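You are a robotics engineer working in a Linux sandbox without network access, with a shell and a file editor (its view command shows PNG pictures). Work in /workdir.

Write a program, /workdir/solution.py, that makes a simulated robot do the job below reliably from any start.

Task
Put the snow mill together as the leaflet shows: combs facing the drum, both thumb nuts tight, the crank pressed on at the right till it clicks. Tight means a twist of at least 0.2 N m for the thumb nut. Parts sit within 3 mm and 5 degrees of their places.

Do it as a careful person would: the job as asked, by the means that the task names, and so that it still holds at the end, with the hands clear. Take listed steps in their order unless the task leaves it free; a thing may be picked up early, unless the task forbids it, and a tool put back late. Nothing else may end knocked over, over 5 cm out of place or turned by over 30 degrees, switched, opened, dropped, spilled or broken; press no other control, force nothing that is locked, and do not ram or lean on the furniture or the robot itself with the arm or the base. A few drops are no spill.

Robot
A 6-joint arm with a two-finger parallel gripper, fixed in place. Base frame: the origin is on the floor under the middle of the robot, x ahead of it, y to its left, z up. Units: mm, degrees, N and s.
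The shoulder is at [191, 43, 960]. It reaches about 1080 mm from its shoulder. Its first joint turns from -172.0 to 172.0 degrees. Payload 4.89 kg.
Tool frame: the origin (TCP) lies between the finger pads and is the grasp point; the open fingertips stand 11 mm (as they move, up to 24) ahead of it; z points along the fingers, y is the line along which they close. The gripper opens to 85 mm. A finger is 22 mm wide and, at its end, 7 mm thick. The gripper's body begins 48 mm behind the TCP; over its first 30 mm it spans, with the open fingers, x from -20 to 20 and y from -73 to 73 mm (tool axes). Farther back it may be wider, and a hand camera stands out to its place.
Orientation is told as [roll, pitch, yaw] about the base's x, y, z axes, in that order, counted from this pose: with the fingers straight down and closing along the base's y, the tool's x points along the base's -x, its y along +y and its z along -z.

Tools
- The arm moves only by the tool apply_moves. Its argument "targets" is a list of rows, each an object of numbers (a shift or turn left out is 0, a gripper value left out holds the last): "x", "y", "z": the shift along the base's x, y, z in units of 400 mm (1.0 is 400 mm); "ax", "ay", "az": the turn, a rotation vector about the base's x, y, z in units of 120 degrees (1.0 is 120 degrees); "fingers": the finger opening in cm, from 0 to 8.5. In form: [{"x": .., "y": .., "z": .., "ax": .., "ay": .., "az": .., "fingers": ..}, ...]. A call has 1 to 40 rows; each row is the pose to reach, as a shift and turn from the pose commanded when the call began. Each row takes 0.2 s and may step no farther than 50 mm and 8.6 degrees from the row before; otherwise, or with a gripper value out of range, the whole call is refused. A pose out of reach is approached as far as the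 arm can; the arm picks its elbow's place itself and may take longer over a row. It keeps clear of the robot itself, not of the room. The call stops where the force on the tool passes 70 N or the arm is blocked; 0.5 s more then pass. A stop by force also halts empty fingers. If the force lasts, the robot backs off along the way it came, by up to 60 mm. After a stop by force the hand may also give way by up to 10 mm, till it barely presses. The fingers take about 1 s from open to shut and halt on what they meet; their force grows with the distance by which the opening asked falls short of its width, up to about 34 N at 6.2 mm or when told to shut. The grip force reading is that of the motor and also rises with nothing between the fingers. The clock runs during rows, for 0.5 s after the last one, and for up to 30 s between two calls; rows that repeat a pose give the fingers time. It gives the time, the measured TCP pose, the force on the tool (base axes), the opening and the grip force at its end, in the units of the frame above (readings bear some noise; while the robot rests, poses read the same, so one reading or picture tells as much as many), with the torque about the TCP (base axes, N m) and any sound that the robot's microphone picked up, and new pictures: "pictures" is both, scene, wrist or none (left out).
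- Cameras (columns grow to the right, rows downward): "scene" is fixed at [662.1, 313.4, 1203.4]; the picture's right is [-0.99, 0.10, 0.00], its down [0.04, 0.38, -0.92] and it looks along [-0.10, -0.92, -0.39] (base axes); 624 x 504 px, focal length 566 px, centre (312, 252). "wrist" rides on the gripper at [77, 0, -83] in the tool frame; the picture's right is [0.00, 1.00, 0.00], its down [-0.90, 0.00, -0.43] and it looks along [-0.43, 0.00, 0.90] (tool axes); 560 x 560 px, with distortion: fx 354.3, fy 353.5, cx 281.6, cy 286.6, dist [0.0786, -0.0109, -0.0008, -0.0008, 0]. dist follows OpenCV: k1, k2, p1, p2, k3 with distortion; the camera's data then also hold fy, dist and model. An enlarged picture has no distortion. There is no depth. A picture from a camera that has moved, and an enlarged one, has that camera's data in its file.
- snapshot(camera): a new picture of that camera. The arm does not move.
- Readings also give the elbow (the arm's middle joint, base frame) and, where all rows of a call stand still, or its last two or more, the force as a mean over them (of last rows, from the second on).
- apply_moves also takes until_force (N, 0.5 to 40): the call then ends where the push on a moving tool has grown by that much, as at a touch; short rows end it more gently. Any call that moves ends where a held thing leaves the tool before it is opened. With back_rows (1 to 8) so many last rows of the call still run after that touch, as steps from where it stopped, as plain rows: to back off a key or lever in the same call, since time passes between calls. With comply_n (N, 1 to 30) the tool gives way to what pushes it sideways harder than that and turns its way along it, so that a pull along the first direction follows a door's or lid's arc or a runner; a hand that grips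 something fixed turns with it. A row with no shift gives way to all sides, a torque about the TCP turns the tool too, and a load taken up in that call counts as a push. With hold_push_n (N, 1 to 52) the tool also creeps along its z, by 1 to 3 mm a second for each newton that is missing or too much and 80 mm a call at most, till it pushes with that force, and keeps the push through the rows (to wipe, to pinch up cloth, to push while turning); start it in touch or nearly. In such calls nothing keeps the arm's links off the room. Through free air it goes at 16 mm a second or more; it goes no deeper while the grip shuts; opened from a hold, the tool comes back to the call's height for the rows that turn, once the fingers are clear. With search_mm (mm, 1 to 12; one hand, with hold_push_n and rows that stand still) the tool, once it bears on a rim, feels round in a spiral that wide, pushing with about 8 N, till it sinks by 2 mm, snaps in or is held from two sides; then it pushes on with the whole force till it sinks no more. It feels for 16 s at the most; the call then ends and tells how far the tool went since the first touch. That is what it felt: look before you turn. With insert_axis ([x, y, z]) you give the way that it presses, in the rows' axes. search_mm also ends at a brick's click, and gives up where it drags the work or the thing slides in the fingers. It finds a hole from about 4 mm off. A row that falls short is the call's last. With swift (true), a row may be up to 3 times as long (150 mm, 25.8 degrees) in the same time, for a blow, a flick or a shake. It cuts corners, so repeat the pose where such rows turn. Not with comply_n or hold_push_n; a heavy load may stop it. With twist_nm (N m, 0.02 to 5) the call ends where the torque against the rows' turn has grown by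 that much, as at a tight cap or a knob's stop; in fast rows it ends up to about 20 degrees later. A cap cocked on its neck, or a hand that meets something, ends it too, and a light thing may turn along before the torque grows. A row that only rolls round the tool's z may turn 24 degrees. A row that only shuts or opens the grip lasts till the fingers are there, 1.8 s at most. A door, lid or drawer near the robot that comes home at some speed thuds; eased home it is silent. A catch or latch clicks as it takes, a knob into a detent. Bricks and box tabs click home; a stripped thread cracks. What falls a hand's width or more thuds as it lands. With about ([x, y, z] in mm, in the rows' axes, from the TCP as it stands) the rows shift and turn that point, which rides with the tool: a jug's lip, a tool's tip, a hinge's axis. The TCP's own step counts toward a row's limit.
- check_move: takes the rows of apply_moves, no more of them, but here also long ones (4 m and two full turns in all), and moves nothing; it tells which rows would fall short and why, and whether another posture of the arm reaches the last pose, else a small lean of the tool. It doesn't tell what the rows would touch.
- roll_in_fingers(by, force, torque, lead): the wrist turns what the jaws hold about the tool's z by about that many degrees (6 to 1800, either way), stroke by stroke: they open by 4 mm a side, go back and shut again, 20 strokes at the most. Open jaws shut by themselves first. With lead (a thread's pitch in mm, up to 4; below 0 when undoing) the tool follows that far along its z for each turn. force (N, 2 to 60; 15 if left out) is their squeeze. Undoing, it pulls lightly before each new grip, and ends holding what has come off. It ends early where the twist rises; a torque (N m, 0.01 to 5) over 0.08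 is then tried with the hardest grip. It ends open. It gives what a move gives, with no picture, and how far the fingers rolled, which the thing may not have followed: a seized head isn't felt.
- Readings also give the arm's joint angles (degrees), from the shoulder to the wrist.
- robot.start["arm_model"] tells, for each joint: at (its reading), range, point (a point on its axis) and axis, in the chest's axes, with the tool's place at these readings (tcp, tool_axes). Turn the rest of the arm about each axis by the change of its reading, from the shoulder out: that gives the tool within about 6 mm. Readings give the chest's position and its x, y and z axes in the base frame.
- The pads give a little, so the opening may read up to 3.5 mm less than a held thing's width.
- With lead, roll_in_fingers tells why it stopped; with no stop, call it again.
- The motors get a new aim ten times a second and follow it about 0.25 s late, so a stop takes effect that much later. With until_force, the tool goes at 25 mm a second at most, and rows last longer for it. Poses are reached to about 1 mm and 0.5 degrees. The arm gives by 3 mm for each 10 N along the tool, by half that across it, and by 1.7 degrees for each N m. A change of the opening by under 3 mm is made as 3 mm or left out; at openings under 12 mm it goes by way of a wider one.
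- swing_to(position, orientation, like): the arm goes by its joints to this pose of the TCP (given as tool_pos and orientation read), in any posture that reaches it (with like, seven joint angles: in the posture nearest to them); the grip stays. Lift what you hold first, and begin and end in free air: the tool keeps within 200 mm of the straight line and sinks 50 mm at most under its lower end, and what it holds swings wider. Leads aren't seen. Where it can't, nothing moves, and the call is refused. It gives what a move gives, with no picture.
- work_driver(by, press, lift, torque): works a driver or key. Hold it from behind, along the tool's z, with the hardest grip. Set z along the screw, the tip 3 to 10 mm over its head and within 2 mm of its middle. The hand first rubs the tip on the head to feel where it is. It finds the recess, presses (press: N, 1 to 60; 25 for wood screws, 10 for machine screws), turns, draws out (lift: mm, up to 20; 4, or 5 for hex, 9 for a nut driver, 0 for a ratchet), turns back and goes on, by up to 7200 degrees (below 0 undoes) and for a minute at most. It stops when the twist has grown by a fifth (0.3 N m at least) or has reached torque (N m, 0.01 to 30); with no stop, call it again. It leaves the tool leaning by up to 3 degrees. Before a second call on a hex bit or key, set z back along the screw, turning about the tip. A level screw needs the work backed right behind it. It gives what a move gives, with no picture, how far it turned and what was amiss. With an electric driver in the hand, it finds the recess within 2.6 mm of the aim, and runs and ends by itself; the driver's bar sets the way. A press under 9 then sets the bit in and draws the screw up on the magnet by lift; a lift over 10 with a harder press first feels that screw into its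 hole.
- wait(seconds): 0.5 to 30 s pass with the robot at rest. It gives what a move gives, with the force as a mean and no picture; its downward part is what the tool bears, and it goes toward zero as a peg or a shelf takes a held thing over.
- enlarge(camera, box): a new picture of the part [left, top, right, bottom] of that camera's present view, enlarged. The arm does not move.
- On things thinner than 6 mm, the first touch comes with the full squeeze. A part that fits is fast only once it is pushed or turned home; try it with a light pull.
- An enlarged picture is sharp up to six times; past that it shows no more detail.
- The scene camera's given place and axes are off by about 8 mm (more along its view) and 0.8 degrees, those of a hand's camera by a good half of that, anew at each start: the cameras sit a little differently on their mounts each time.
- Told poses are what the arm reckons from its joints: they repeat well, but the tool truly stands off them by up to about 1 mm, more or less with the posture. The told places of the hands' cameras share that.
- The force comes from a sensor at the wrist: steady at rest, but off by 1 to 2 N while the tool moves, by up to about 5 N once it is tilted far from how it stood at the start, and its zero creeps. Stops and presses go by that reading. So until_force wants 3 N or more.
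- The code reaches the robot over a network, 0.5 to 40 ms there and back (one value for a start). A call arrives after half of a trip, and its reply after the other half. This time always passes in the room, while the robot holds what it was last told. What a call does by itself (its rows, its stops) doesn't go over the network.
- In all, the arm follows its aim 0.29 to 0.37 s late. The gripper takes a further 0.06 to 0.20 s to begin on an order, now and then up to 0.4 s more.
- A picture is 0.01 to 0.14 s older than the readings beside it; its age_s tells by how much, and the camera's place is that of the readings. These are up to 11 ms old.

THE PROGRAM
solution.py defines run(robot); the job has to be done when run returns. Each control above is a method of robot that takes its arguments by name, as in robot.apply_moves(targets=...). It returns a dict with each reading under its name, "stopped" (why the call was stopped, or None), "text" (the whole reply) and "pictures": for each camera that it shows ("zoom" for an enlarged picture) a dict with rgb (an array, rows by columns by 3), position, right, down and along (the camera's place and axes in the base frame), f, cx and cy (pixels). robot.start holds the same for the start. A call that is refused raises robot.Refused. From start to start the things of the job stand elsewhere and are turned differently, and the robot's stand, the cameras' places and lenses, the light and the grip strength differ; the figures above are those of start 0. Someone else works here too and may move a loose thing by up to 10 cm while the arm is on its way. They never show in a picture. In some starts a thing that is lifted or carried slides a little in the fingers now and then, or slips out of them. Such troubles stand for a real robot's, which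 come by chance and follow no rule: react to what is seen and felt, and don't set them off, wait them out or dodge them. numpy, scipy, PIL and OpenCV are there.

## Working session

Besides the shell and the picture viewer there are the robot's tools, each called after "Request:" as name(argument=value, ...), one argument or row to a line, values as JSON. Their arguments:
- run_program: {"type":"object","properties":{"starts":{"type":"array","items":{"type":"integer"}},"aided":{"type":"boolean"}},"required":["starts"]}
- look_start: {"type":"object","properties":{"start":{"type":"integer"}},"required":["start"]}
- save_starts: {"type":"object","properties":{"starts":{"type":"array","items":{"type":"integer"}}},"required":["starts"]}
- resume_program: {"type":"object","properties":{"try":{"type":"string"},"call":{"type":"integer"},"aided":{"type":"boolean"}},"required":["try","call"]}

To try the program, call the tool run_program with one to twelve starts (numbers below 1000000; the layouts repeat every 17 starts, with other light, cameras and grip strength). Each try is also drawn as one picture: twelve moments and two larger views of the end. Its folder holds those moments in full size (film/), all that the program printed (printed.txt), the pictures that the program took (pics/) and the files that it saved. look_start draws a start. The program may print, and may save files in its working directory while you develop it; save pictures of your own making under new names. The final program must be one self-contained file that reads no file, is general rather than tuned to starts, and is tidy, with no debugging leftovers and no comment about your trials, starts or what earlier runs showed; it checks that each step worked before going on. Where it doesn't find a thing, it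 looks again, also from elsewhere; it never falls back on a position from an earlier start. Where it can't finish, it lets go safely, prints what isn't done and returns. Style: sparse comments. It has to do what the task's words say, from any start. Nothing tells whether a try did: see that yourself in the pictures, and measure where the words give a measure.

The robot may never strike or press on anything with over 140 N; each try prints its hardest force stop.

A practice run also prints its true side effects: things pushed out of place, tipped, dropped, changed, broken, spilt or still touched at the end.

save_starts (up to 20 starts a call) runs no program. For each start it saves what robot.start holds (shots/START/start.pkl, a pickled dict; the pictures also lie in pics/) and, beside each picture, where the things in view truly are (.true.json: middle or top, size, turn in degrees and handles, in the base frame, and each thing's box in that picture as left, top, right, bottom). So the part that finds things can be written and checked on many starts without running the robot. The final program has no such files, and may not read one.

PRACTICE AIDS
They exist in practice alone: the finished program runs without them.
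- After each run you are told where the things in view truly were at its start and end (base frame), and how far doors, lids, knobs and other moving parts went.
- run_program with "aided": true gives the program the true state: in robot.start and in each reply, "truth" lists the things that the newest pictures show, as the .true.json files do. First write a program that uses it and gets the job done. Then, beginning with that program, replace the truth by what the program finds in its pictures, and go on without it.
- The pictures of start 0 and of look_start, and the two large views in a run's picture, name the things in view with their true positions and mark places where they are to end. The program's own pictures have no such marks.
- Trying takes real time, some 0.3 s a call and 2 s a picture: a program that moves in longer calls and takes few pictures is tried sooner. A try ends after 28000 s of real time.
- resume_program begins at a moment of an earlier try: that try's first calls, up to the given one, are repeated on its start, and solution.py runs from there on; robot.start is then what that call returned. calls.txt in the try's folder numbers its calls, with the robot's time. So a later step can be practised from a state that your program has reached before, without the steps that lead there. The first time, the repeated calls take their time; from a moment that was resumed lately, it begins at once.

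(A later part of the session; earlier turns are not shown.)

Request:
run_program(
  starts=[114,115,116,117,118,119,120,121,122,123,124,125],
)

```text
start 114: the program ran to its end; ended at 1698 s after 1053 calls; force stops 0; side effects: none; picture: runs/047_start114/film.png
truly, at the start (base frame, mm): snow screen middle [809.0, -345.0, 751.0], turned 44.0 degrees; snow drawer middle [913.0, -446.0, 766.0], turned -134.0 degrees; brass bearing middle [861.0, -298.0, 748.0], turned 44.0 degrees; bearing keeper middle [821.0, -541.0, 750.0], turned 11.0 degrees; steel comb middle [562.0, -377.0, 770.0], turned 12.0 degrees; brass bearing middle [777.0, -435.0, 748.0], turned 37.0 degrees; bearing keeper middle [735.0, -476.0, 750.0], turned -128.0 degrees; steel comb middle [505.0, -499.0, 770.0], turned 125.0 degrees; toothed drum middle [350.0, -562.0, 773.0], turned 137.0 degrees; mill hopper middle [576.0, -745.0, 765.0], turned 33.0 degrees; hopper lid middle [362.0, -692.0, 756.0], turned -123.0 degrees; thumb nut middle [641.0, -424.0, 749.0], turned -85.0 degrees; thumb nut middle [580.0, -461.0, 749.0], turned -129.0 degrees; mill crank middle [465.0, -586.0, 751.0], turned -128.0 degrees
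truly, at the end (base frame, mm): snow screen middle [652.0, -568.0, 817.0], turned -135.0 degrees; snow drawer middle [655.0, -569.0, 772.0], turned -135.0 degrees; brass bearing middle [694.0, -544.0, 832.0], turned 45.0 degrees; bearing keeper middle [694.0, -544.0, 850.0], turned 45.0 degrees; toothed drum middle [656.0, -582.0, 840.0], turned 135.0 degrees; mill hopper middle [661.0, -576.0, 885.0], turned 45.0 degrees; hopper lid middle [660.0, -576.0, 918.0], turned -135.0 degrees; thumb nut middle [633.0, -494.0, 873.0], turned -101.0 degrees; thumb nut middle [689.0, -658.0, 873.0], turned -127.0 degrees; mill crank middle [598.0, -641.0, 808.0], turned -44.0 degrees; leaflet middle [856.0, -794.0, 873.0], turned -136.0 degrees

start 115: the program ran to its end; ended at 2862 s after 1452 calls; force stops 0; side effects: turntable leaflet was pushed out of place; picture: runs/047_start115/film.png
truly, at the start (base frame, mm): snow screen middle [575.0, -222.0, 751.0], turned -51.0 degrees; snow drawer middle [777.0, -376.0, 766.0], turned -50.0 degrees; brass bearing middle [643.0, -383.0, 748.0], turned 139.0 degrees; bearing keeper middle [543.0, -316.0, 750.0], turned -144.0 degrees; steel comb middle [514.0, -355.0, 770.0], turned 132.0 degrees; brass bearing middle [591.0, -360.0, 748.0], turned -31.0 degrees; bearing keeper middle [385.0, -428.0, 750.0], turned -158.0 degrees; steel comb middle [441.0, -368.0, 770.0], turned 133.0 degrees; toothed drum middle [219.0, -577.0, 773.0], turned 127.0 degrees; mill hopper middle [443.0, -713.0, 765.0], turned 140.0 degrees; hopper lid middle [269.0, -657.0, 756.0], turned -130.0 degrees; thumb nut middle [649.0, -443.0, 749.0], turned -130.0 degrees; thumb nut middle [438.0, -451.0, 749.0], turned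 -46.0 degrees; mill crank middle [382.0, -579.0, 751.0], turned -117.0 degrees
truly, at the end (base frame, mm): snow screen middle [547.0, -532.0, 817.0], turned -135.0 degrees; snow drawer middle [547.0, -535.0, 772.0], turned -135.0 degrees; brass bearing middle [588.0, -508.0, 832.0], turned 45.0 degrees; bearing keeper middle [588.0, -509.0, 850.0], turned -135.0 degrees; toothed drum middle [549.0, -547.0, 840.0], turned 135.0 degrees; mill hopper middle [554.0, -541.0, 885.0], turned -135.0 degrees; hopper lid middle [555.0, -540.0, 918.0], turned -135.0 degrees; thumb nut middle [583.0, -623.0, 873.0], turned 172.0 degrees; thumb nut middle [527.0, -459.0, 873.0], turned -62.0 degrees; mill crank middle [491.0, -606.0, 808.0], turned -43.0 degrees; leaflet middle [799.0, -639.0, 873.0], turned -132.0 degrees
truly, parts that move: light switch rocker turns from -7 (shut) to 7 (open) degrees: 7 at the start, 7 to 7 on the way, 7 at the end

start 116: the program ran to its end; ended at 1507 s after 888 calls; force stops 0; side effects: none; picture: runs/047_start116/film.png
truly, at the start (base frame, mm): snow screen middle [596.0, -368.0, 751.0], turned 44.0 degrees; snow drawer middle [760.0, -447.0, 766.0], turned 40.0 degrees; brass bearing middle [521.0, -264.0, 748.0], turned 107.0 degrees; bearing keeper middle [568.0, -464.0, 750.0], turned -160.0 degrees; steel comb middle [400.0, -462.0, 770.0], turned 145.0 degrees; brass bearing middle [439.0, -347.0, 748.0], turned -41.0 degrees; bearing keeper middle [611.0, -205.0, 750.0], turned 53.0 degrees; steel comb middle [261.0, -520.0, 770.0], turned 142.0 degrees; toothed drum middle [173.0, -620.0, 773.0], turned 151.0 degrees; mill hopper middle [421.0, -769.0, 765.0], turned 77.0 degrees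; hopper lid middle [242.0, -700.0, 756.0], turned -122.0 degrees; thumb nut middle [430.0, -427.0, 749.0], turned 135.0 degrees; thumb nut middle [361.0, -504.0, 749.0], turned 107.0 degrees; mill crank middle [341.0, -630.0, 751.0], turned -139.0 degrees; drum rest middle [176.0, -612.0, 757.0], turned -119.0 degrees
truly, at the end (base frame, mm): snow screen middle [510.0, -568.0, 817.0], turned -135.0 degrees; snow drawer middle [512.0, -570.0, 772.0], turned -135.0 degrees; bearing keeper middle [553.0, -544.0, 850.0], turned -135.0 degrees; brass bearing middle [553.0, -544.0, 832.0], turned 45.0 degrees; toothed drum middle [514.0, -582.0, 840.0], turned 135.0 degrees; mill hopper middle [520.0, -576.0, 885.0], turned 45.0 degrees; hopper lid middle [519.0, -576.0, 918.0], turned -135.0 degrees; thumb nut middle [491.0, -494.0, 873.0], turned 121.0 degrees; thumb nut middle [548.0, -658.0, 873.0], turned 104.0 degrees; mill crank middle [456.0, -641.0, 808.0], turned -43.0 degrees; leaflet middle [734.0, -791.0, 873.0], turned -135.0 degrees

start 117: the program ran to its end; ended at 1155 s after 640 calls; force stops 0; side effects: sm screen on the floor; picture: runs/047_start117/film.png
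truly, at the start (base frame, mm): snow screen middle [626.0, -652.0, 751.0], turned -75.0 degrees; snow drawer middle [493.0, -840.0, 766.0], turned -122.0 degrees; brass bearing middle [483.0, -709.0, 748.0], turned -115.0 degrees; bearing keeper middle [543.0, -570.0, 750.0], turned 125.0 degrees; steel comb middle [521.0, -456.0, 770.0], turned -42.0 degrees; brass bearing middle [533.0, -736.0, 748.0], turned -136.0 degrees; bearing keeper middle [235.0, -636.0, 750.0], turned -145.0 degrees; steel comb middle [445.0, -397.0, 770.0], turned -91.0 degrees; toothed drum middle [346.0, -284.0, 773.0], turned 46.0 degrees; mill hopper middle [179.0, -482.0, 765.0], turned 51.0 degrees; hopper lid middle [213.0, -327.0, 756.0], turned 151.0 degrees; thumb nut middle [490.0, -517.0, 749.0], turned -164.0 degrees; thumb nut middle [427.0, -488.0, 749.0], turned 55.0 degrees; mill crank middle [300.0, -413.0, 751.0], turned 140.0 degrees; light switch rocker middle [-166.0, -662.0, 1193.0], turned to 7.0 degrees (shut -7.0, open 7.0); leaflet middle [115.0, -728.0, 873.0], turned 139.0 degrees
truly, at the end (base frame, mm): snow screen middle [690.0, -454.0, 3.0], turned -2.0 degrees; snow drawer middle [351.0, -584.0, 772.0], turned 135.0 degrees; brass bearing middle [483.0, -709.0, 748.0], turned -115.0 degrees; bearing keeper middle [506.0, -568.0, 750.0], turned -161.0 degrees; steel comb middle [569.0, -591.0, 749.0], turned -135.0 degrees; brass bearing middle [538.0, -687.0, 748.0], turned -4.0 degrees; bearing keeper middle [235.0, -636.0, 750.0], turned -145.0 degrees; steel comb middle [411.0, -392.0, 749.0], turned -96.0 degrees; toothed drum middle [346.0, -284.0, 773.0], turned 46.0 degrees; mill hopper middle [179.0, -482.0, 765.0], turned 51.0 degrees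; hopper lid middle [213.0, -327.0, 756.0], turned 151.0 degrees; thumb nut middle [498.0, -605.0, 749.0], turned -135.0 degrees; thumb nut middle [400.0, -731.0, 749.0], turned 38.0 degrees; mill crank middle [300.0, -413.0, 751.0], turned 140.0 degrees; drum rest middle [353.0, -289.0, 757.0], turned 136.0 degrees
truly, parts that move: light switch rocker turns from -7 (shut) to 7 (open) degrees: 7 at the start, 7 to 7 on the way, 7 at the end
Stopped: the screen is not found. Not fitted: screen, right bearing, left bearing, back comb, front comb, drum, right keeper, left keeper, hopper, back thumb nut, front thumb nut, crank, lid

start 118: the program ran to its end; ended at 1010 s after 742 calls; force stops 0; side effects: none; picture: runs/047_start118/film.png
truly, at the start (base frame, mm): snow screen middle [532.0, -250.0, 751.0], turned -118.0 degrees; snow drawer middle [630.0, -522.0, 766.0], turned -36.0 degrees; brass bearing middle [505.0, -687.0, 748.0], turned 121.0 degrees; bearing keeper middle [630.0, -393.0, 750.0], turned -174.0 degrees; steel comb middle [431.0, -384.0, 770.0], turned -75.0 degrees; brass bearing middle [531.0, -465.0, 748.0], turned -136.0 degrees; bearing keeper middle [734.0, -479.0, 750.0], turned 111.0 degrees; steel comb middle [248.0, -444.0, 770.0], turned 16.0 degrees; toothed drum middle [175.0, -549.0, 773.0], turned 137.0 degrees; mill hopper middle [337.0, -800.0, 765.0], turned 90.0 degrees; hopper lid middle [170.0, -696.0, 756.0], turned -97.0 degrees; thumb nut middle [312.0, -476.0, 749.0], turned -47.0 degrees; thumb nut middle [334.0, -531.0, 749.0], turned 15.0 degrees; mill crank middle [262.0, -609.0, 751.0], turned -116.0 degrees
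truly, at the end (base frame, mm): snow screen middle [441.0, -567.0, 817.0], turned -135.0 degrees; snow drawer middle [441.0, -570.0, 772.0], turned -135.0 degrees; brass bearing middle [482.0, -543.0, 832.0], turned 45.0 degrees; bearing keeper middle [481.0, -543.0, 850.0], turned -135.0 degrees; steel comb middle [433.0, -560.0, 848.0], turned -135.0 degrees; bearing keeper middle [417.0, -609.0, 850.0], turned 46.0 degrees; steel comb middle [465.0, -593.0, 848.0], turned 45.0 degrees; toothed drum middle [442.0, -583.0, 840.0], turned 135.0 degrees; mill hopper middle [635.0, -412.0, 765.0], turned 167.0 degrees; hopper lid middle [170.0, -696.0, 756.0], turned -97.0 degrees; thumb nut middle [294.0, -675.0, 749.0], turned -53.0 degrees; thumb nut middle [506.0, -377.0, 749.0], turned 28.0 degrees; mill crank middle [262.0, -609.0, 751.0], turned -116.0 degrees; turntable platter middle [749.0, -226.0, 756.0], turned 45.0 degrees; leaflet middle [740.0, -684.0, 873.0], turned -132.0 degrees
Stopped: no way to bring the hopper to the mill. Not fitted: hopper, back thumb nut, front thumb nut, crank, lid

start 119: the program ran to its end; ended at 1715 s after 1077 calls; force stops 0; side effects: none; picture: runs/047_start119/film.png
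truly, at the start (base frame, mm): snow screen middle [646.0, -268.0, 751.0], turned -97.0 degrees; snow drawer middle [756.0, -569.0, 766.0], turned -155.0 degrees; brass bearing middle [670.0, -425.0, 748.0], turned -57.0 degrees; bearing keeper middle [739.0, -392.0, 750.0], turned 155.0 degrees; steel comb middle [457.0, -439.0, 770.0], turned 162.0 degrees; brass bearing middle [676.0, -683.0, 748.0], turned 47.0 degrees; bearing keeper middle [836.0, -455.0, 750.0], turned 129.0 degrees; steel comb middle [359.0, -514.0, 770.0], turned 154.0 degrees; toothed drum middle [254.0, -593.0, 773.0], turned 123.0 degrees; mill hopper middle [501.0, -763.0, 765.0], turned -126.0 degrees; hopper lid middle [327.0, -705.0, 756.0], turned -121.0 degrees; thumb nut middle [569.0, -450.0, 749.0], turned -160.0 degrees; thumb nut middle [445.0, -519.0, 749.0], turned 1.0 degrees; mill crank middle [422.0, -620.0, 751.0], turned -125.0 degrees
truly, at the end (base frame, mm): snow screen middle [581.0, -568.0, 817.0], turned -135.0 degrees; snow drawer middle [583.0, -570.0, 772.0], turned -135.0 degrees; bearing keeper middle [623.0, -544.0, 850.0], turned -135.0 degrees; brass bearing middle [623.0, -544.0, 832.0], turned 45.0 degrees; toothed drum middle [584.0, -582.0, 840.0], turned 135.0 degrees; mill hopper middle [590.0, -576.0, 885.0], turned -135.0 degrees; hopper lid middle [590.0, -576.0, 918.0], turned -135.0 degrees; thumb nut middle [562.0, -494.0, 873.0], turned 72.0 degrees; thumb nut middle [619.0, -658.0, 873.0], turned -25.0 degrees; mill crank middle [526.0, -641.0, 808.0], turned -44.0 degrees; leaflet middle [804.0, -782.0, 873.0], turned -136.0 degrees

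start 120: the program ran to its end; ended at 1512 s after 854 calls; force stops 0; side effects: none; picture: runs/047_start120/film.png
truly, at the start (base frame, mm): snow screen middle [354.0, -430.0, 751.0], turned 109.0 degrees; snow drawer middle [492.0, -709.0, 766.0], turned 38.0 degrees; brass bearing middle [490.0, -468.0, 748.0], turned 45.0 degrees; bearing keeper middle [564.0, -632.0, 750.0], turned -43.0 degrees; steel comb middle [239.0, -531.0, 770.0], turned -124.0 degrees; brass bearing middle [256.0, -703.0, 748.0], turned -77.0 degrees; bearing keeper middle [588.0, -495.0, 750.0], turned 91.0 degrees; steel comb middle [154.0, -601.0, 770.0], turned -131.0 degrees; toothed drum middle [27.0, -672.0, 773.0], turned 128.0 degrees; mill hopper middle [269.0, -848.0, 765.0], turned -50.0 degrees; hopper lid middle [84.0, -767.0, 756.0], turned 151.0 degrees; thumb nut middle [454.0, -577.0, 749.0], turned -179.0 degrees; thumb nut middle [419.0, -517.0, 749.0], turned 113.0 degrees; mill crank middle [166.0, -684.0, 751.0], turned -137.0 degrees; turntable platter middle [679.0, -297.0, 756.0], turned 45.0 degrees
truly, at the end (base frame, mm): snow screen middle [370.0, -638.0, 817.0], turned -135.0 degrees; snow drawer middle [371.0, -640.0, 772.0], turned -135.0 degrees; bearing keeper middle [411.0, -615.0, 850.0], turned 45.0 degrees; brass bearing middle [411.0, -614.0, 832.0], turned -135.0 degrees; toothed drum middle [372.0, -653.0, 840.0], turned 135.0 degrees; mill hopper middle [378.0, -647.0, 885.0], turned 45.0 degrees; hopper lid middle [379.0, -647.0, 918.0], turned 135.0 degrees; thumb nut middle [350.0, -565.0, 873.0], turned -163.0 degrees; thumb nut middle [407.0, -729.0, 873.0], turned 104.0 degrees; mill crank middle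 [315.0, -713.0, 808.0], turned -45.0 degrees; leaflet middle [593.0, -862.0, 873.0], turned -135.0 degrees

start 121: the program ran to its end; ended at 1482 s after 900 calls; force stops 0; side effects: none; picture: runs/047_start121/film.png
truly, at the start (base frame, mm): snow screen middle [556.0, -205.0, 751.0], turned -46.0 degrees; snow drawer middle [684.0, -353.0, 766.0], turned 18.0 degrees; brass bearing middle [298.0, -415.0, 748.0], turned 21.0 degrees; bearing keeper middle [603.0, -425.0, 750.0], turned -49.0 degrees; steel comb middle [445.0, -351.0, 770.0], turned -31.0 degrees; brass bearing middle [631.0, -239.0, 748.0], turned 152.0 degrees; bearing keeper middle [494.0, -291.0, 750.0], turned -47.0 degrees; steel comb middle [357.0, -375.0, 770.0], turned -11.0 degrees; toothed drum middle [128.0, -581.0, 773.0], turned 129.0 degrees; mill hopper middle [366.0, -799.0, 765.0], turned -61.0 degrees; hopper lid middle [252.0, -697.0, 756.0], turned -138.0 degrees; thumb nut middle [417.0, -424.0, 749.0], turned 77.0 degrees; thumb nut middle [372.0, -488.0, 749.0], turned -3.0 degrees; mill crank middle [358.0, -614.0, 751.0], turned -132.0 degrees
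truly, at the end (base frame, mm): snow screen middle [475.0, -532.0, 817.0], turned -135.0 degrees; snow drawer middle [477.0, -534.0, 772.0], turned -135.0 degrees; brass bearing middle [452.0, -573.0, 832.0], turned -135.0 degrees; bearing keeper middle [452.0, -574.0, 850.0], turned 45.0 degrees; toothed drum middle [479.0, -546.0, 840.0], turned 135.0 degrees; mill hopper middle [485.0, -541.0, 885.0], turned 45.0 degrees; hopper lid middle [484.0, -540.0, 918.0], turned -135.0 degrees; thumb nut middle [456.0, -459.0, 873.0], turned 177.0 degrees; thumb nut middle [513.0, -623.0, 873.0], turned -16.0 degrees; mill crank middle [421.0, -606.0, 808.0], turned -44.0 degrees; leaflet middle [706.0, -645.0, 873.0], turned -143.0 degrees

start 122: the program ran to its end; ended at 1431 s after 839 calls; force stops 0; side effects: none; picture: runs/047_start122/film.png
truly, at the start (base frame, mm): snow screen middle [586.0, -295.0, 751.0], turned -153.0 degrees; snow drawer middle [655.0, -488.0, 766.0], turned -76.0 degrees; brass bearing middle [779.0, -539.0, 748.0], turned -148.0 degrees; bearing keeper middle [515.0, -365.0, 750.0], turned 54.0 degrees; steel comb middle [380.0, -428.0, 770.0], turned -122.0 degrees; brass bearing middle [466.0, -307.0, 748.0], turned -112.0 degrees; bearing keeper middle [644.0, -646.0, 750.0], turned -159.0 degrees; steel comb middle [302.0, -491.0, 770.0], turned -179.0 degrees; toothed drum middle [200.0, -570.0, 773.0], turned 133.0 degrees; mill hopper middle [419.0, -773.0, 765.0], turned 118.0 degrees; hopper lid middle [239.0, -699.0, 756.0], turned -130.0 degrees; thumb nut middle [526.0, -434.0, 749.0], turned 69.0 degrees; thumb nut middle [464.0, -398.0, 749.0], turned 175.0 degrees; mill crank middle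 [350.0, -624.0, 751.0], turned -131.0 degrees; drum rest middle [206.0, -563.0, 757.0], turned -137.0 degrees
truly, at the end (base frame, mm): snow screen middle [511.0, -567.0, 817.0], turned -135.0 degrees; snow drawer middle [512.0, -570.0, 772.0], turned -135.0 degrees; bearing keeper middle [552.0, -544.0, 850.0], turned 45.0 degrees; brass bearing middle [553.0, -543.0, 832.0], turned -135.0 degrees; toothed drum middle [514.0, -582.0, 840.0], turned 135.0 degrees; mill hopper middle [519.0, -576.0, 885.0], turned -135.0 degrees; hopper lid middle [519.0, -576.0, 918.0], turned -135.0 degrees; thumb nut middle [548.0, -658.0, 873.0], turned 76.0 degrees; thumb nut middle [491.0, -494.0, 873.0], turned 164.0 degrees; mill crank middle [456.0, -641.0, 808.0], turned -44.0 degrees; leaflet middle [767.0, -743.0, 873.0], turned -136.0 degrees
truly, parts that move: light switch rocker turns from -7 (shut) to 7 (open) degrees: 7 at the start, 7 to 7 on the way, 7 at the end

start 123: the program ran to its end; ended at 1463 s after 879 calls; force stops 0; side effects: none; picture: runs/047_start123/film.png
truly, at the start (base frame, mm): snow screen middle [620.0, -494.0, 751.0], turned -127.0 degrees; snow drawer middle [736.0, -612.0, 766.0], turned -147.0 degrees; brass bearing middle [590.0, -335.0, 748.0], turned -126.0 degrees; bearing keeper middle [573.0, -569.0, 750.0], turned 144.0 degrees; steel comb middle [424.0, -531.0, 770.0], turned -132.0 degrees; brass bearing middle [666.0, -354.0, 748.0], turned -98.0 degrees; bearing keeper middle [842.0, -485.0, 750.0], turned 52.0 degrees; steel comb middle [346.0, -612.0, 770.0], turned -135.0 degrees; toothed drum middle [218.0, -720.0, 773.0], turned 129.0 degrees; mill hopper middle [435.0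, -913.0, 765.0], turned -50.0 degrees; hopper lid middle [289.0, -837.0, 756.0], turned 44.0 degrees; thumb nut middle [512.0, -513.0, 749.0], turned -29.0 degrees; thumb nut middle [426.0, -590.0, 749.0], turned 43.0 degrees; mill crank middle [375.0, -756.0, 751.0], turned -130.0 degrees
truly, at the end (base frame, mm): snow screen middle [547.0, -673.0, 817.0], turned -135.0 degrees; snow drawer middle [548.0, -676.0, 772.0], turned -135.0 degrees; brass bearing middle [588.0, -649.0, 832.0], turned -135.0 degrees; bearing keeper middle [588.0, -649.0, 850.0], turned -135.0 degrees; toothed drum middle [549.0, -688.0, 840.0], turned 135.0 degrees; mill hopper middle [556.0, -682.0, 885.0], turned -135.0 degrees; hopper lid middle [555.0, -681.0, 918.0], turned 45.0 degrees; thumb nut middle [583.0, -764.0, 873.0], turned -61.0 degrees; thumb nut middle [527.0, -600.0, 873.0], turned 45.0 degrees; mill crank middle [492.0, -749.0, 808.0], turned -44.0 degrees; leaflet middle [774.0, -835.0, 873.0], turned -132.0 degrees

start 124: the program ran to its end; ended at 1510 s after 888 calls; force stops 0; side effects: none; picture: runs/047_start124/film.png
truly, at the start (base frame, mm): snow screen middle [611.0, -330.0, 751.0], turned 64.0 degrees; snow drawer middle [622.0, -530.0, 766.0], turned 140.0 degrees; brass bearing middle [501.0, -428.0, 748.0], turned 59.0 degrees; bearing keeper middle [469.0, -372.0, 750.0], turned -132.0 degrees; steel comb middle [345.0, -408.0, 770.0], turned -135.0 degrees; brass bearing middle [397.0, -434.0, 748.0], turned -107.0 degrees; bearing keeper middle [423.0, -270.0, 750.0], turned -89.0 degrees; steel comb middle [268.0, -476.0, 770.0], turned -30.0 degrees; toothed drum middle [157.0, -539.0, 773.0], turned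 134.0 degrees; mill hopper middle [353.0, -775.0, 765.0], turned 18.0 degrees; hopper lid middle [152.0, -728.0, 756.0], turned 131.0 degrees; thumb nut middle [363.0, -500.0, 749.0], turned 67.0 degrees; mill crank middle [251.0, -618.0, 751.0], turned -130.0 degrees; drum rest middle [163.0, -532.0, 757.0], turned -136.0 degrees
truly, at the end (base frame, mm): snow screen middle [441.0, -567.0, 817.0], turned -135.0 degrees; snow drawer middle [442.0, -570.0, 772.0], turned -135.0 degrees; brass bearing middle [416.0, -609.0, 832.0], turned 45.0 degrees; bearing keeper middle [417.0, -609.0, 850.0], turned -135.0 degrees; toothed drum middle [444.0, -582.0, 840.0], turned 135.0 degrees; mill hopper middle [449.0, -576.0, 885.0], turned 45.0 degrees; hopper lid middle [449.0, -576.0, 918.0], turned 135.0 degrees; thumb nut middle [421.0, -494.0, 873.0], turned 0.0 degrees; thumb nut middle [477.0, -658.0, 873.0], turned 14.0 degrees; mill crank middle [385.0, -641.0, 808.0], turned -41.0 degrees; leaflet middle [670.0, -790.0, 873.0], turned -134.0 degrees; drum rest middle [163.0, -533.0, 757.0], turned -136.0 degrees
truly, parts that move: light switch rocker turns from -7 (shut) to 7 (open) degrees: 7 at the start, 7 to 7 on the way, 7 at the end

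start 125: the program ran to its end; ended at 1340 s after 802 calls; force stops 0; side effects: none; picture: runs/047_start125/film.png
truly, at the start (base frame, mm): snow screen middle [689.0, -215.0, 751.0], turned 110.0 degrees; snow drawer middle [845.0, -313.0, 766.0], turned 24.0 degrees; brass bearing middle [380.0, -316.0, 748.0], turned -39.0 degrees; bearing keeper middle [510.0, -537.0, 750.0], turned -17.0 degrees; steel comb middle [539.0, -163.0, 770.0], turned 145.0 degrees; brass bearing middle [668.0, -573.0, 748.0], turned 174.0 degrees; bearing keeper middle [778.0, -417.0, 750.0], turned -51.0 degrees; steel comb middle [475.0, -312.0, 770.0], turned -53.0 degrees; toothed drum middle [269.0, -449.0, 773.0], turned 126.0 degrees; mill hopper middle [450.0, -673.0, 765.0], turned 26.0 degrees; hopper lid middle [323.0, -529.0, 756.0], turned -134.0 degrees; thumb nut middle [550.0, -264.0, 749.0], turned -41.0 degrees; thumb nut middle [456.0, -392.0, 749.0], turned 49.0 degrees; mill crank middle [408.0, -452.0, 751.0], turned -129.0 degrees; turntable platter middle [891.0, -85.0, 756.0], turned 45.0 degrees
truly, at the end (base frame, mm): snow screen middle [582.0, -426.0, 817.0], turned -135.0 degrees; snow drawer middle [583.0, -428.0, 772.0], turned -135.0 degrees; bearing keeper middle [623.0, -402.0, 850.0], turned -134.0 degrees; brass bearing middle [623.0, -402.0, 832.0], turned -135.0 degrees; toothed drum middle [585.0, -441.0, 840.0], turned 136.0 degrees; mill hopper middle [590.0, -435.0, 885.0], turned 45.0 degrees; hopper lid middle [591.0, -435.0, 918.0], turned -135.0 degrees; thumb nut middle [619.0, -517.0, 873.0], turned -72.0 degrees; thumb nut middle [562.0, -353.0, 873.0], turned 44.0 degrees; mill crank middle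 [524.0, -498.0, 808.0], turned 135.0 degrees; leaflet middle [805.0, -650.0, 873.0], turned -135.0 degrees
```

View /workdir/runs/047_start115/film.png

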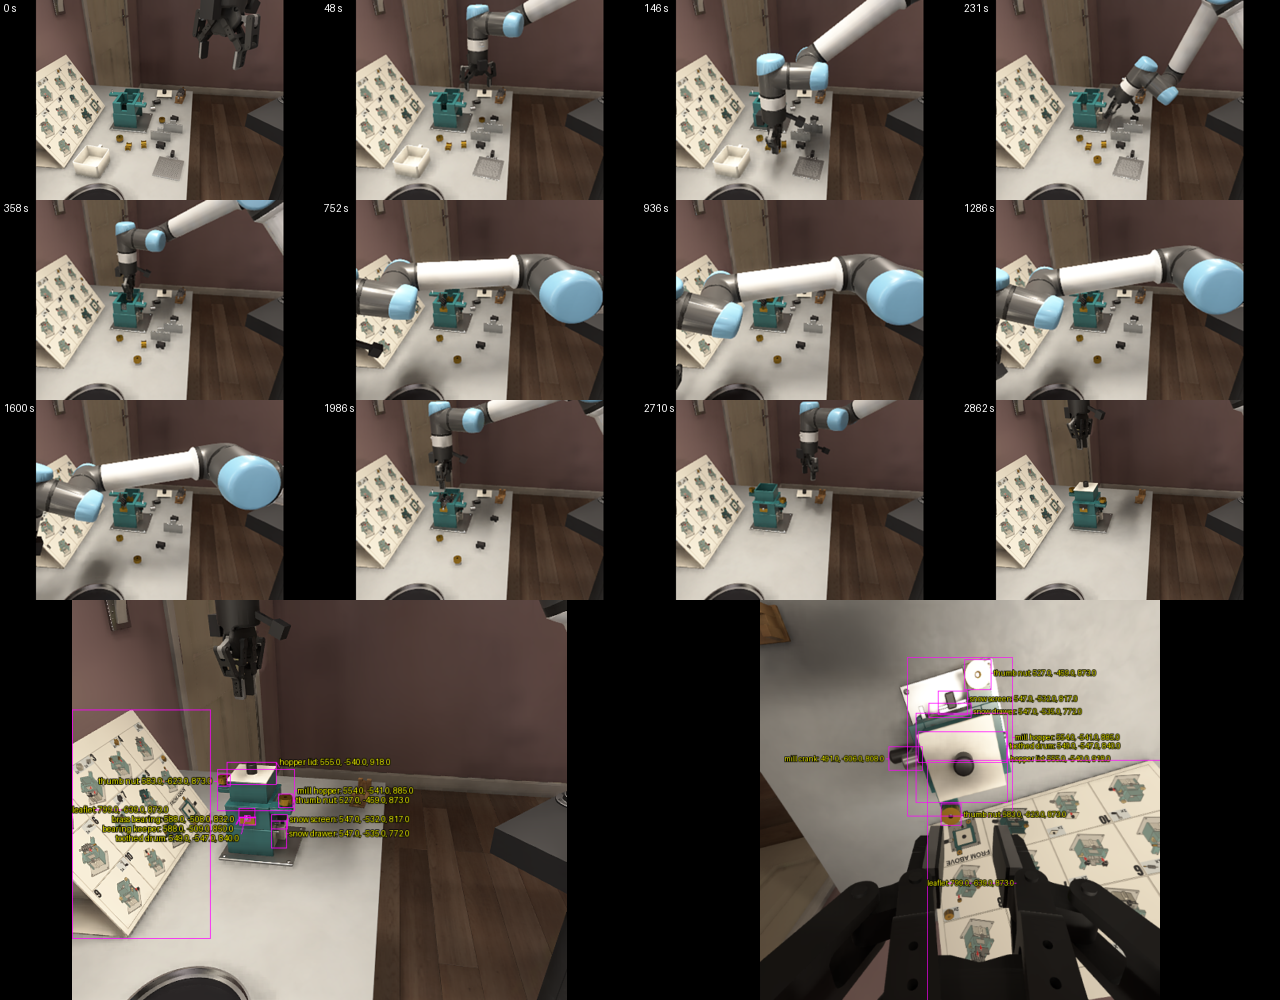

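View /workdir/runs/047_start117/film.png

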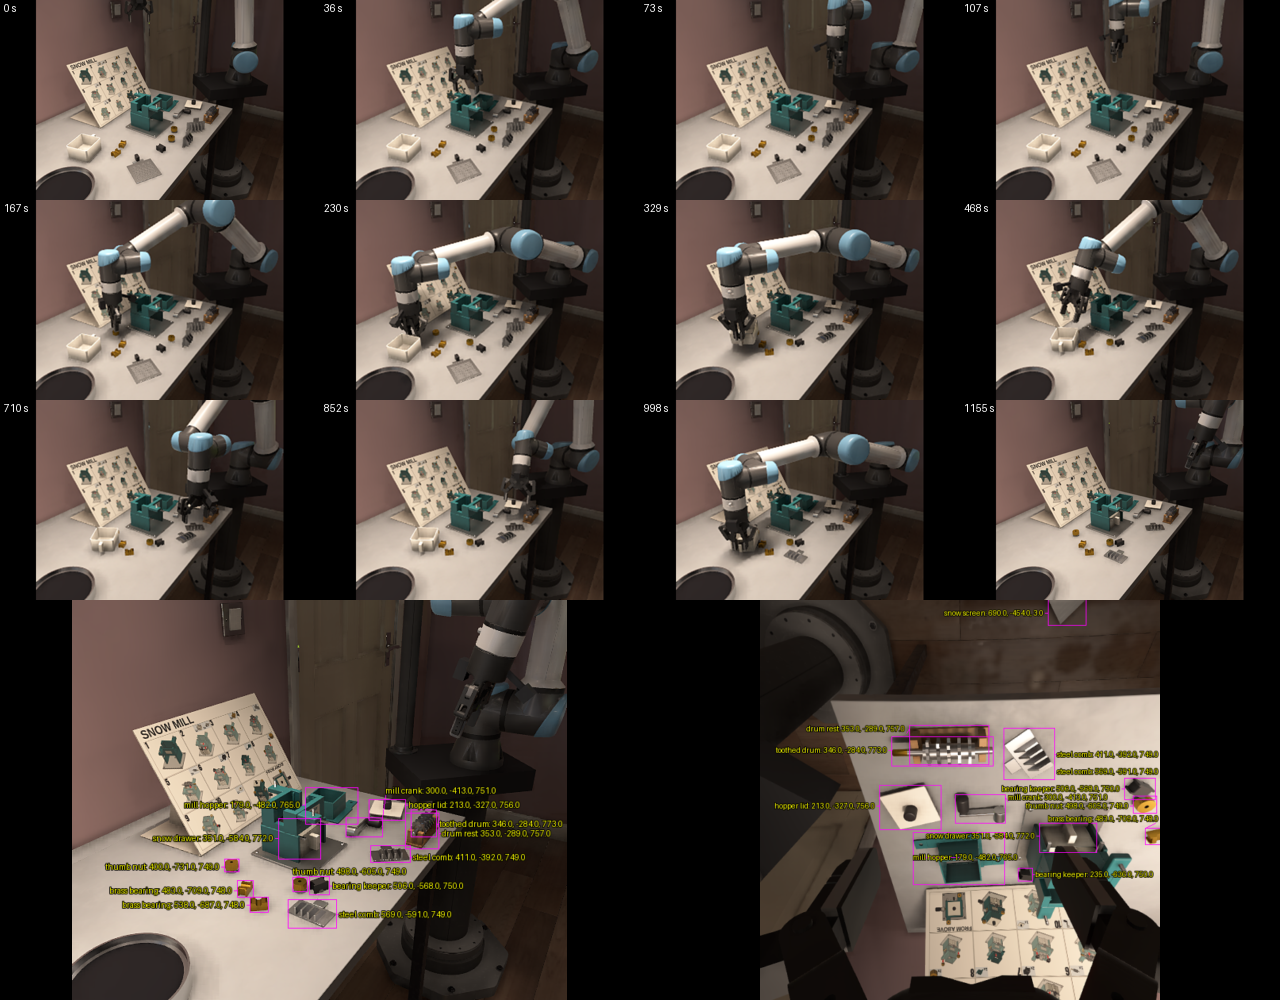

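View /workdir/runs/047_start118/film.png

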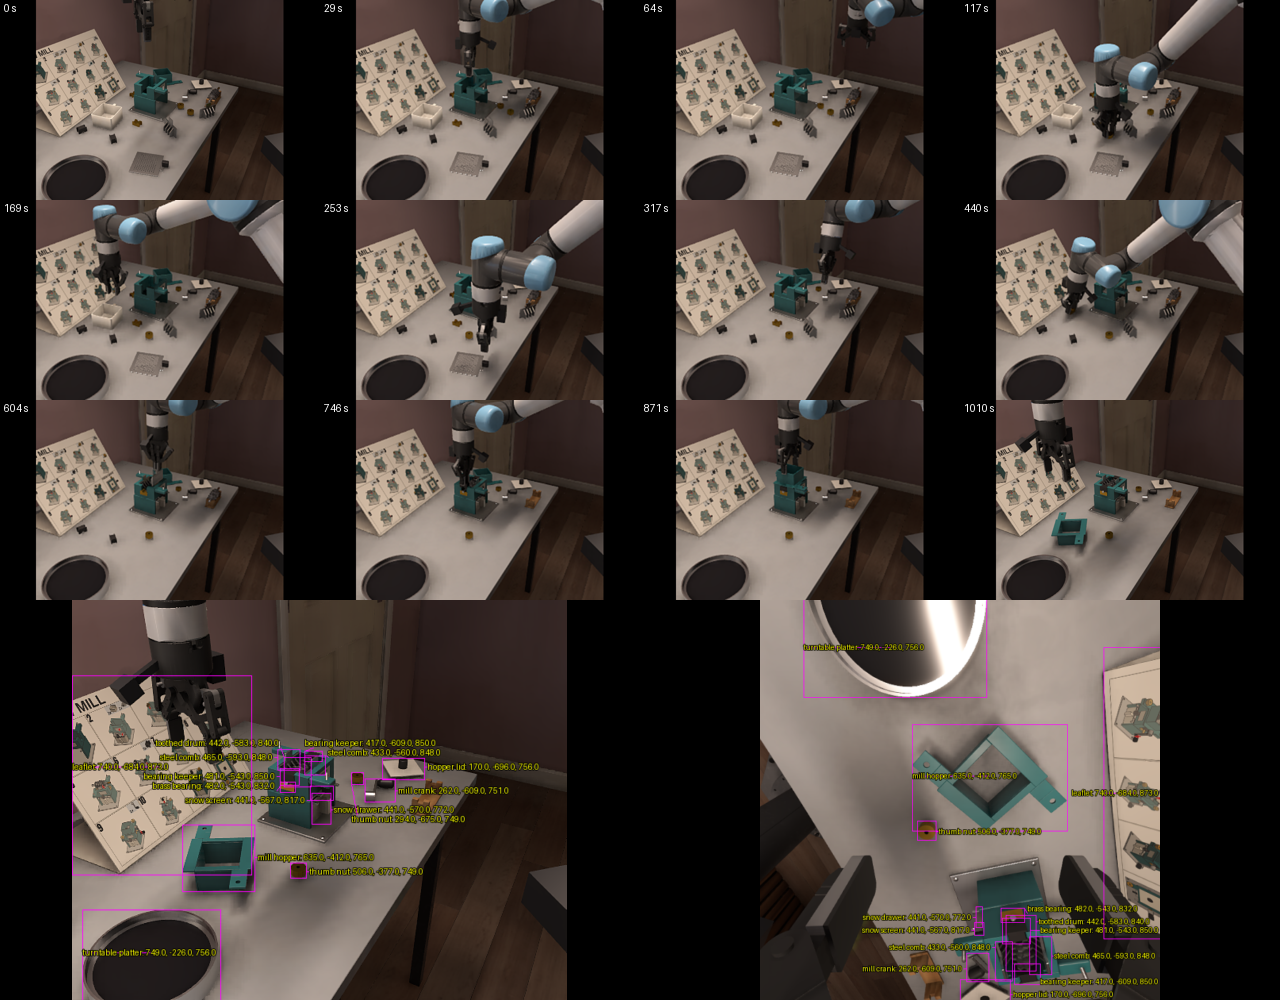

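```bash
cd /workdir && cat src/d_arm.py src/d_kinds.py
```

```text
# ---------------------------------------------------------------- the arm

UP = np.array([0.0, 0.0, 1.0])
DOWN = pose(pitch=180)
MOUNT = pose(77, 0, -83, pitch=-25.5) @ pose(yaw=90)
MAST_SWING = -106.3  # past this angle of the first joint the forearm meets the robot's own mast

# spare: how far the arm is from full stretch, from full fold and from the mast
Posture = collections.namedtuple("Posture", "swing roll spare spine")


class Failed(Exception):
    """A step did not work out."""


class Stuck(Exception):
    """Trying again is of no use."""


def tilt(tool):
    return np.degrees(np.arccos(np.clip(-tool[2, 2], -1, 1)))


class Kinematics:
    """Closed-form reach of the arm with its elbow up and its wrist down."""

    def __init__(self, start):
        model = start["arm_model"]
        live = [k for k, (low, high) in enumerate(model["range"]) if high > low]
        points, axes = (np.array(model[key])[live] for key in ("point", "axis"))
        self.foot = points[0] + start["chest position"]
        self.offsets = (points - points[0]) @ axes[1]
        flat = points - self.offsets[:, None] * axes[1]
        self.upper, self.fore = np.linalg.norm(np.diff(flat[1:4], axis=0), axis=1)
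        self.wrist = (points[4] - points[5]) @ axes[4]
        self.hand = (model["tcp"] - points[4]) @ axes[5]

    def solve(self, T):
        x, z = T[:3, 0], T[:3, 2]
        knuckle = T[:3, 3] - self.hand * z
        w = knuckle - self.foot
        swing = np.arctan2(w[1], w[0]) - np.arcsin(min(1.0, self.offsets[4] / np.hypot(w[0], w[1])))
        across = np.array([-np.sin(swing), np.cos(swing), 0])
        inward = unit(cross(across, z))
        wrist = knuckle + self.wrist * inward
        span = wrist - self.foot - self.offsets[4] * across
        length = np.linalg.norm(span)
        along = min(self.upper, (length ** 2 + self.upper ** 2 - self.fore ** 2) / (2 * length))
        elbow = (along * span + np.sqrt(self.upper ** 2 - along ** 2) * cross(span, across)) / length
        spine = [self.foot + elbow, self.foot + span, self.foot + span - 25 * across, wrist,
                 wrist + 25 * inward, knuckle, knuckle - 25 * z, knuckle + 100 * z]
        mast = np.radians(MAST_SWING - 0.018 * max(0.0, length - 380))
        spare = np.array([self.upper + self.fore - length, length - 175, (swing - mast) * np.hypot(w[0], w[1])])
        roll = np.degrees(np.arctan2(cross(inward, x) @ z, inward @ x))
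        return Posture(np.degrees(swing), roll, spare, spine)

    def links(self, T):
        """Points along the middle of the forearm and the wrist."""
        spine = np.array(self.solve(T).spine)
        return np.linspace(spine[:-1], spine[1:], 9).reshape(-1, 3)

    def reaches(self, T, spare=2.0):
        posture = self.solve(T)
        return abs(posture.roll) < 174 and posture.spare.min() > spare

    def nearest(self, T):
        """The pose, shifted sideways as far as the arm needs to reach it."""
        for _ in range(8):
            far, near, mast = np.maximum(2.5 - self.solve(T).spare, 0)
            if max(far, near, mast) < 1:
                break
            out = unit((T[:3, 3] - self.foot) * [1, 1, 0])
            T = shifted(T, (near - far) * out + mast * cross(UP, out))
        return T

    def split(self, T):
        """A pose as position, lean and heading, which blend without passing the wrist's stop."""
        axis = cross(T[:3, 2], UP)
        lean = unit(axis) * np.degrees(np.arctan2(np.linalg.norm(axis), -T[2, 2]))
        posture = self.solve(T)
        counted = posture.swing - posture.roll
        return np.r_[T[:3, 3], lean, counted + wrap(heading(twist(np.r_[0, 0, 0, -lean]) @ T @ DOWN) - counted)]

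    def join(self, v):
        return twist(v[:6]) @ pose(yaw=v[6]) @ DOWN

    def line(self, A, B, step=40.0, turn=7.0):
        """Poses after A on the way to B."""
        a, b = self.split(A), self.split(B)
        count = max(1, int(np.ceil(max(np.linalg.norm((b - a)[:3]) / step, np.linalg.norm((b - a)[3:]) / turn))))
        return [self.join(v) for v in np.linspace(a, b, count + 1)[1:]]

    def path(self, poses, step, turn=7.0):
        """The poses after the first, with more between them."""
        return [T for A, B in zip(poses, poses[1:]) for T in self.line(A, B, step, turn)]

    def effort(self, T):
        """How awkward a pose is."""
        posture = self.solve(T)
        return tilt(T) / 6 + (posture.roll / 150) ** 2 + max(0.0, 15 - posture.spare.min()) / 10


class Arm:
    """The robot's controls in terms of poses."""

    def __init__(self, robot):
        self.robot, self.kin, self.mount, self.sounds = robot, Kinematics(robot.start), MOUNT, ""
        self.note(robot.start)

    def note(self, reply):
        roll, pitch, yaw = reply["orientation"]
        self.tool = pose(*reply["tool_pos"], yaw, pitch, roll) @ DOWN
        self.reply, self.width, self.force = reply, reply["width"], np.array(reply["force"])
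        self.sounds += str(reply.get("heard") or "")
        return reply

    def rows(self, poses):
        rows, last = [], np.zeros(3)
        for T in poses:
            turn = untwist(T @ inv(self.tool))[3:]
            last = min(turn, turn - 360 * unit(turn), key=lambda v: np.linalg.norm(v - last))
            step = np.r_[(T[:3, 3] - self.tool[:3, 3]) / 400, last / 120]
            rows.append(dict(zip(("x", "y", "z", "ax", "ay", "az"), map(float, step))))
        return rows

    def can_pass(self, poses):
        """Asks the robot whether it can go through these poses, as far as rows can tell the turn."""
        poses = poses[::-1 - len(poses) // 32][::-1]
        rows = self.rows(self.kin.path([self.tool, *poses], 400, 50))
        rows = list(itertools.takewhile(lambda row: abs(row["az"]) * 120 < 290, rows))
        try:
            return not self.robot.check_move(targets=rows[:40]).get("would fall short")
        except self.robot.Refused:
            return False

    def follow(self, poses, step=40.0, turn=7.0, **options):
        """Moves through the poses. Tells whether it went all the way."""
        path = self.kin.path([self.tool, *poses], step, turn)
        while path:
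            count = 24 if any(gap(self.tool, T)[1] > 160 for T in path[:40]) else 40
            now, path = path[:count], path[count:]
            if self.note(self.robot.apply_moves(targets=self.rows(now), **options))["stopped"]:
                return False
            if gap(self.tool, now[-1])[0] > 8:
                return False
            if path:
                path[:1] = self.kin.line(self.tool, path[0], 45, 7.5)
        return True

    def go(self, *poses, step=40.0):
        if not self.follow(poses, step):
            raise Failed("the arm stopped short: " + str(self.reply["stopped"] or "out of reach"))

    def feel(self, T, force=6.0, step=1.5):
        """Moves till something pushes back. Tells whether it arrived."""
        return self.follow([T], step, until_force=force)

    def settle(self, T, within=0.25):
        """Works off the play of the joints."""
        for _ in range(4):
            distance, angle = gap(self.tool, T)
            if distance < within and angle < within:
                return
            self.go(T)

    def grip(self, width):
        self.note(self.robot.apply_moves(targets=[{"fingers": float(np.clip(width, 0, OPEN)) / 10}] * 2))

    def rest(self, seconds=0.5):
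        self.force = np.array(self.note(self.robot.wait(seconds=seconds))["mean force"])

    def picture(self, points=None):
        """An enlarged picture of these points, or of all that the hand camera sees."""
        optics = self.robot.start["pictures"]["wrist"]
        size = np.array(optics["rgb"].shape[1::-1])
        corner, side = np.zeros(2), size.min()
        if points is not None:
            local = carry(inv(self.tool @ self.mount), points)
            pixels = local[:, :2] / np.maximum(local[:, 2:], 20) * optics["f"] + [optics["cx"], optics["cy"]]
            low, high = np.clip(pixels.min(0), 0, size), np.clip(pixels.max(0), 0, size)
            side = np.clip((high - low).max() * 1.08 + 12, size.min() / 6, size.min())
            corner = np.clip((low + high - side) / 2, 0, size - side)
        box = [int(v) for v in (*corner, *(corner + side))]
        picture = self.robot.enlarge(camera="wrist", box=box)["pictures"]["zoom"]
        return View(picture, self.tool @ self.mount, self.tool, self.width)


# ---------------------------------------------------------------- parts and grasps

# hold: the part's pose in the tool frame
Grasp = collections.namedtuple("Grasp", "hold width cost")
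ROUND = 45, 65, 90, 115, 135, 160, 180


def turns(step, axis="yaw"):
    return [pose(**{axis: angle}) for angle in range(0, 360, step)]


def pinch(at, width, depths, yaw=0.0, leans=range(0, 43, 6), cost=0.0, flipped=0.0):
    """Grasps from above that close along y turned by yaw, the fingertips so deep past the given point."""
    return [Grasp(inv(pose(*at, yaw + flip) @ pose(pitch=lean) @ DOWN @ pose(z=depth - fingertip(width))), width,
                  cost + extra + 1.5 * rank)
            for rank, depth in enumerate(depths) for flip, extra in ((0, 0), (180, flipped))
            for lean in sorted({*leans, *(-a for a in leans)})]


def resting(model, *attitudes):
    """The poses of a model that lies on the table at each (pitch, roll)."""
    poses = [pose(pitch=pitch, roll=roll) for pitch, roll in attitudes]
    return [raised(T, -carry(T, model.corners)[:, 2].min()) for T in poses]


def all_round(model):
    """Poses of a model that touches the table, at attitudes close enough for a search."""
    step = np.clip(640 / model.radius, 12, 22)
    return resting(model, *((pitch, roll) for pitch in np.arange(-84, 85, step)
                            for roll in np.arange(0, 360, step / np.cos(np.radians(pitch)))))


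def top_and_bottom(height, leans):
    """Grasps that close on the top and the bottom of a part that lies on its side."""
    return [g._replace(hold=g.hold @ pose(roll=90)) for g in pinch((0, -height / 2, 0), height, [3], 0, leans, 10)]


def block_grasps(height):
    """Grasps that turn a fallen bearing or keeper over, or take one by its end where room is short."""
    return (pinch((0, 0, height / 2), 19.2, [3, 0], 90, ROUND, 9) + pinch((0, 0, height / 2), 32, [3, 0], 0, ROUND, 9)
            + top_and_bottom(height, (0, 25, 65, 90)) + pinch((0, 15, height / 2), 19.2, [3], 90, range(0, 25, 6), 16))


def crank_grasps(side):
    """Grasps over a crank's length and by its hub, arm or knob, as it lies on one side or the other."""
    grasps = (pinch((12, side * 30.6, 0), 82.8, [4.5], 180, [0], flipped=20)
              + pinch((3.5, 0, 0), 22, [5], 180, (0, 10), 12) + pinch((19.6, side * 32, 0), 5, [5], 90, (0, 12), 12)
              + pinch((43, side * 64.6, 0), 21.8, [4], 180, (0, 12, 24), 30))
    return [g._replace(hold=g.hold @ pose(roll=90 - 90 * side)) for g in grasps]


class Kind:
    """A sort of part. Twins are the turns that leave it the same, mimics those that nearly do.
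    Fallen are the other ways it can lie flat, from the nearest to upright on, leaning those that are askew.
    Its mark is the piece that tells it from look-alikes, by its colour or by its outline beside the body."""

    def __init__(self, name, model, count, grasps=(), twins=(np.eye(4),), mimics=(), period=360,
                 lying=np.eye(4), fallen=(), leaning=(), mark=None, body=None, colour=None, sure=0.4):
        self.name, self.model, self.count, self.grasps = name, model, count, grasps
        self.twins, self.mimics, self.period = twins, mimics, period
        self.lying, self.attitudes, self.leaning = lying, (lying, *fallen), leaning
        self.mark, self.body, self.colour, self.sure = mark or model, body, colour, sure

    def marked(self, views, T, others):
        """1 if the pictures show the mark of such a part at this pose, down to 0.5 if they do not."""
        if self.colour:
            return np.interp(self.colour(*colours(views, self.mark, T, others)), (0.05, 0.3), (0.5, 1))
        if self.body:
            _, score = best_match(views, self.mark, T, T[None], [*others, (self.body, T)], 0.8)
            return np.interp(score, (0.1, 0.3), (0.5, 1))
        return 1.0


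class Part:
    def __init__(self, kind, T):
        self.kind, self.pose, self.seated = kind, T, False


HOPPERS = Kind("hopper", HOPPER, 1, pinch((0, 0, 40), 78, [8], 90) + pinch((0, 0, 40), 78, [8], cost=1),
               turns(180), period=180, sure=0.5)
LIDS = Kind("lid", LID, 1, [g for yaw in range(0, 90, 15) for g in pinch((0, 0, 22), 21.6, [6], yaw)],
            turns(90), period=90, mark=Model(LID.solids[2:]), colour=dark, sure=0.62)
DRAWERS = Kind("drawer", DRAWER, 1,
               pinch((0, -57.5, 33), 12, [12, 6], -90, flipped=20)
               + pinch((0, -63, 36), 12, [6], -90, cost=3, flipped=20)
               + [g for yaw in (90, 180, 270)
                  for g in pinch(carry(pose(yaw=yaw), (0, -42.6, 45)), 2.8, [9], yaw, (0, 12, 24, 36), 15)],
               mimics=turns(90)[1:], mark=Model(DRAWER.solids[1:]), body=Model(DRAWER.solids[:1]), sure=0.55)
SCREENS = Kind("screen", SCREEN, 1, pinch((0, -58.5, 13), 11.2, [8, 5], -90, flipped=20), mimics=turns(90)[1:],
               mark=Model(SCREEN.solids[2:]), colour=dark, sure=0.55)
RESTS = Kind("drum rest", REST, 1, twins=turns(180), period=180, sure=0.42)
DRUMS = Kind("drum", DRUM, 1, pinch((0, 0, 0), 71, [-5.7], 90, [0]), turns(12, "roll"), turns(180)[1:],
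             leaning=[pose(z=z, pitch=a) for z, a in ((40, 0), (28, 15), (28, -15), (48, 30), (48, -30))],
             lying=pose(z=17), mark=Model([rod(5, 59, 77, axis=0)]), colour=brassy, sure=0.3)
CRANKS = Kind("crank", CRANK, 1, crank_grasps(1) + crank_grasps(-1),
              lying=pose(z=10.6, pitch=-2.35, roll=-1.1), fallen=[pose(z=10.6, pitch=-2.35, roll=181.1)],
              mark=Model(CRANK.solids[2:3]), colour=dark, sure=0.44)
COMBS = Kind("comb", COMB, 2,
             pinch((0, 0, 55), 4, [4, 1], 0, (0, 10, 20))
             + pinch((0, 10.5, 14), 46, [0], 90, (45, 65, 90, 115), 9)
             + pinch((0, 0, 25), 79, [4], 90, (45, 55, 85, 110), 9),
             mimics=turns(180)[1:], fallen=resting(COMB, (0, 90), (0, -110.6), (0, -90)),
             leaning=resting(COMB, (0, 62), (0, 112), (0, -62)), sure=0.4)
NUTS = Kind("thumb nut", NUT, 2,
            pinch((0, 0, 15), 27.2, [4], 0, (0, 4, 8, 16, 30)) + pinch((0, 0, 12.4), 27.2, [4, -1.5], 0, ROUND, 9)
            + top_and_bottom(19, [0]),
            turns(15), period=8, fallen=[pose(z=12.6, roll=90), pose(z=19, roll=180)],
            leaning=[pose(z=4.9, roll=45.3)], colour=brassy, sure=0.58)
BEARINGS = Kind("bearing", BEARING, 2,
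                pinch((0, 0, 9), 19.2, [4, 1], 90) + pinch((0, 0, 9), 32, [4, 1], cost=5) + block_grasps(16),
                turns(180), period=180, fallen=resting(BEARING, (90, 0), (0, 90), (0, 180)), colour=brassy, sure=0.42)
KEEPERS = Kind("keeper", KEEPER, 2,
               pinch((0, 0, 15), 19.2, [1, 0], 90) + pinch((0, 0, 15), 32, [4], cost=5) + block_grasps(19.4),
               turns(180), period=180, fallen=resting(KEEPER, (90, 0), (0, 90), (0, 180)), colour=dark, sure=0.38)
KINDS = HOPPERS, LIDS, DRAWERS, SCREENS, RESTS, DRUMS, CRANKS, COMBS, NUTS, BEARINGS, KEEPERS
```

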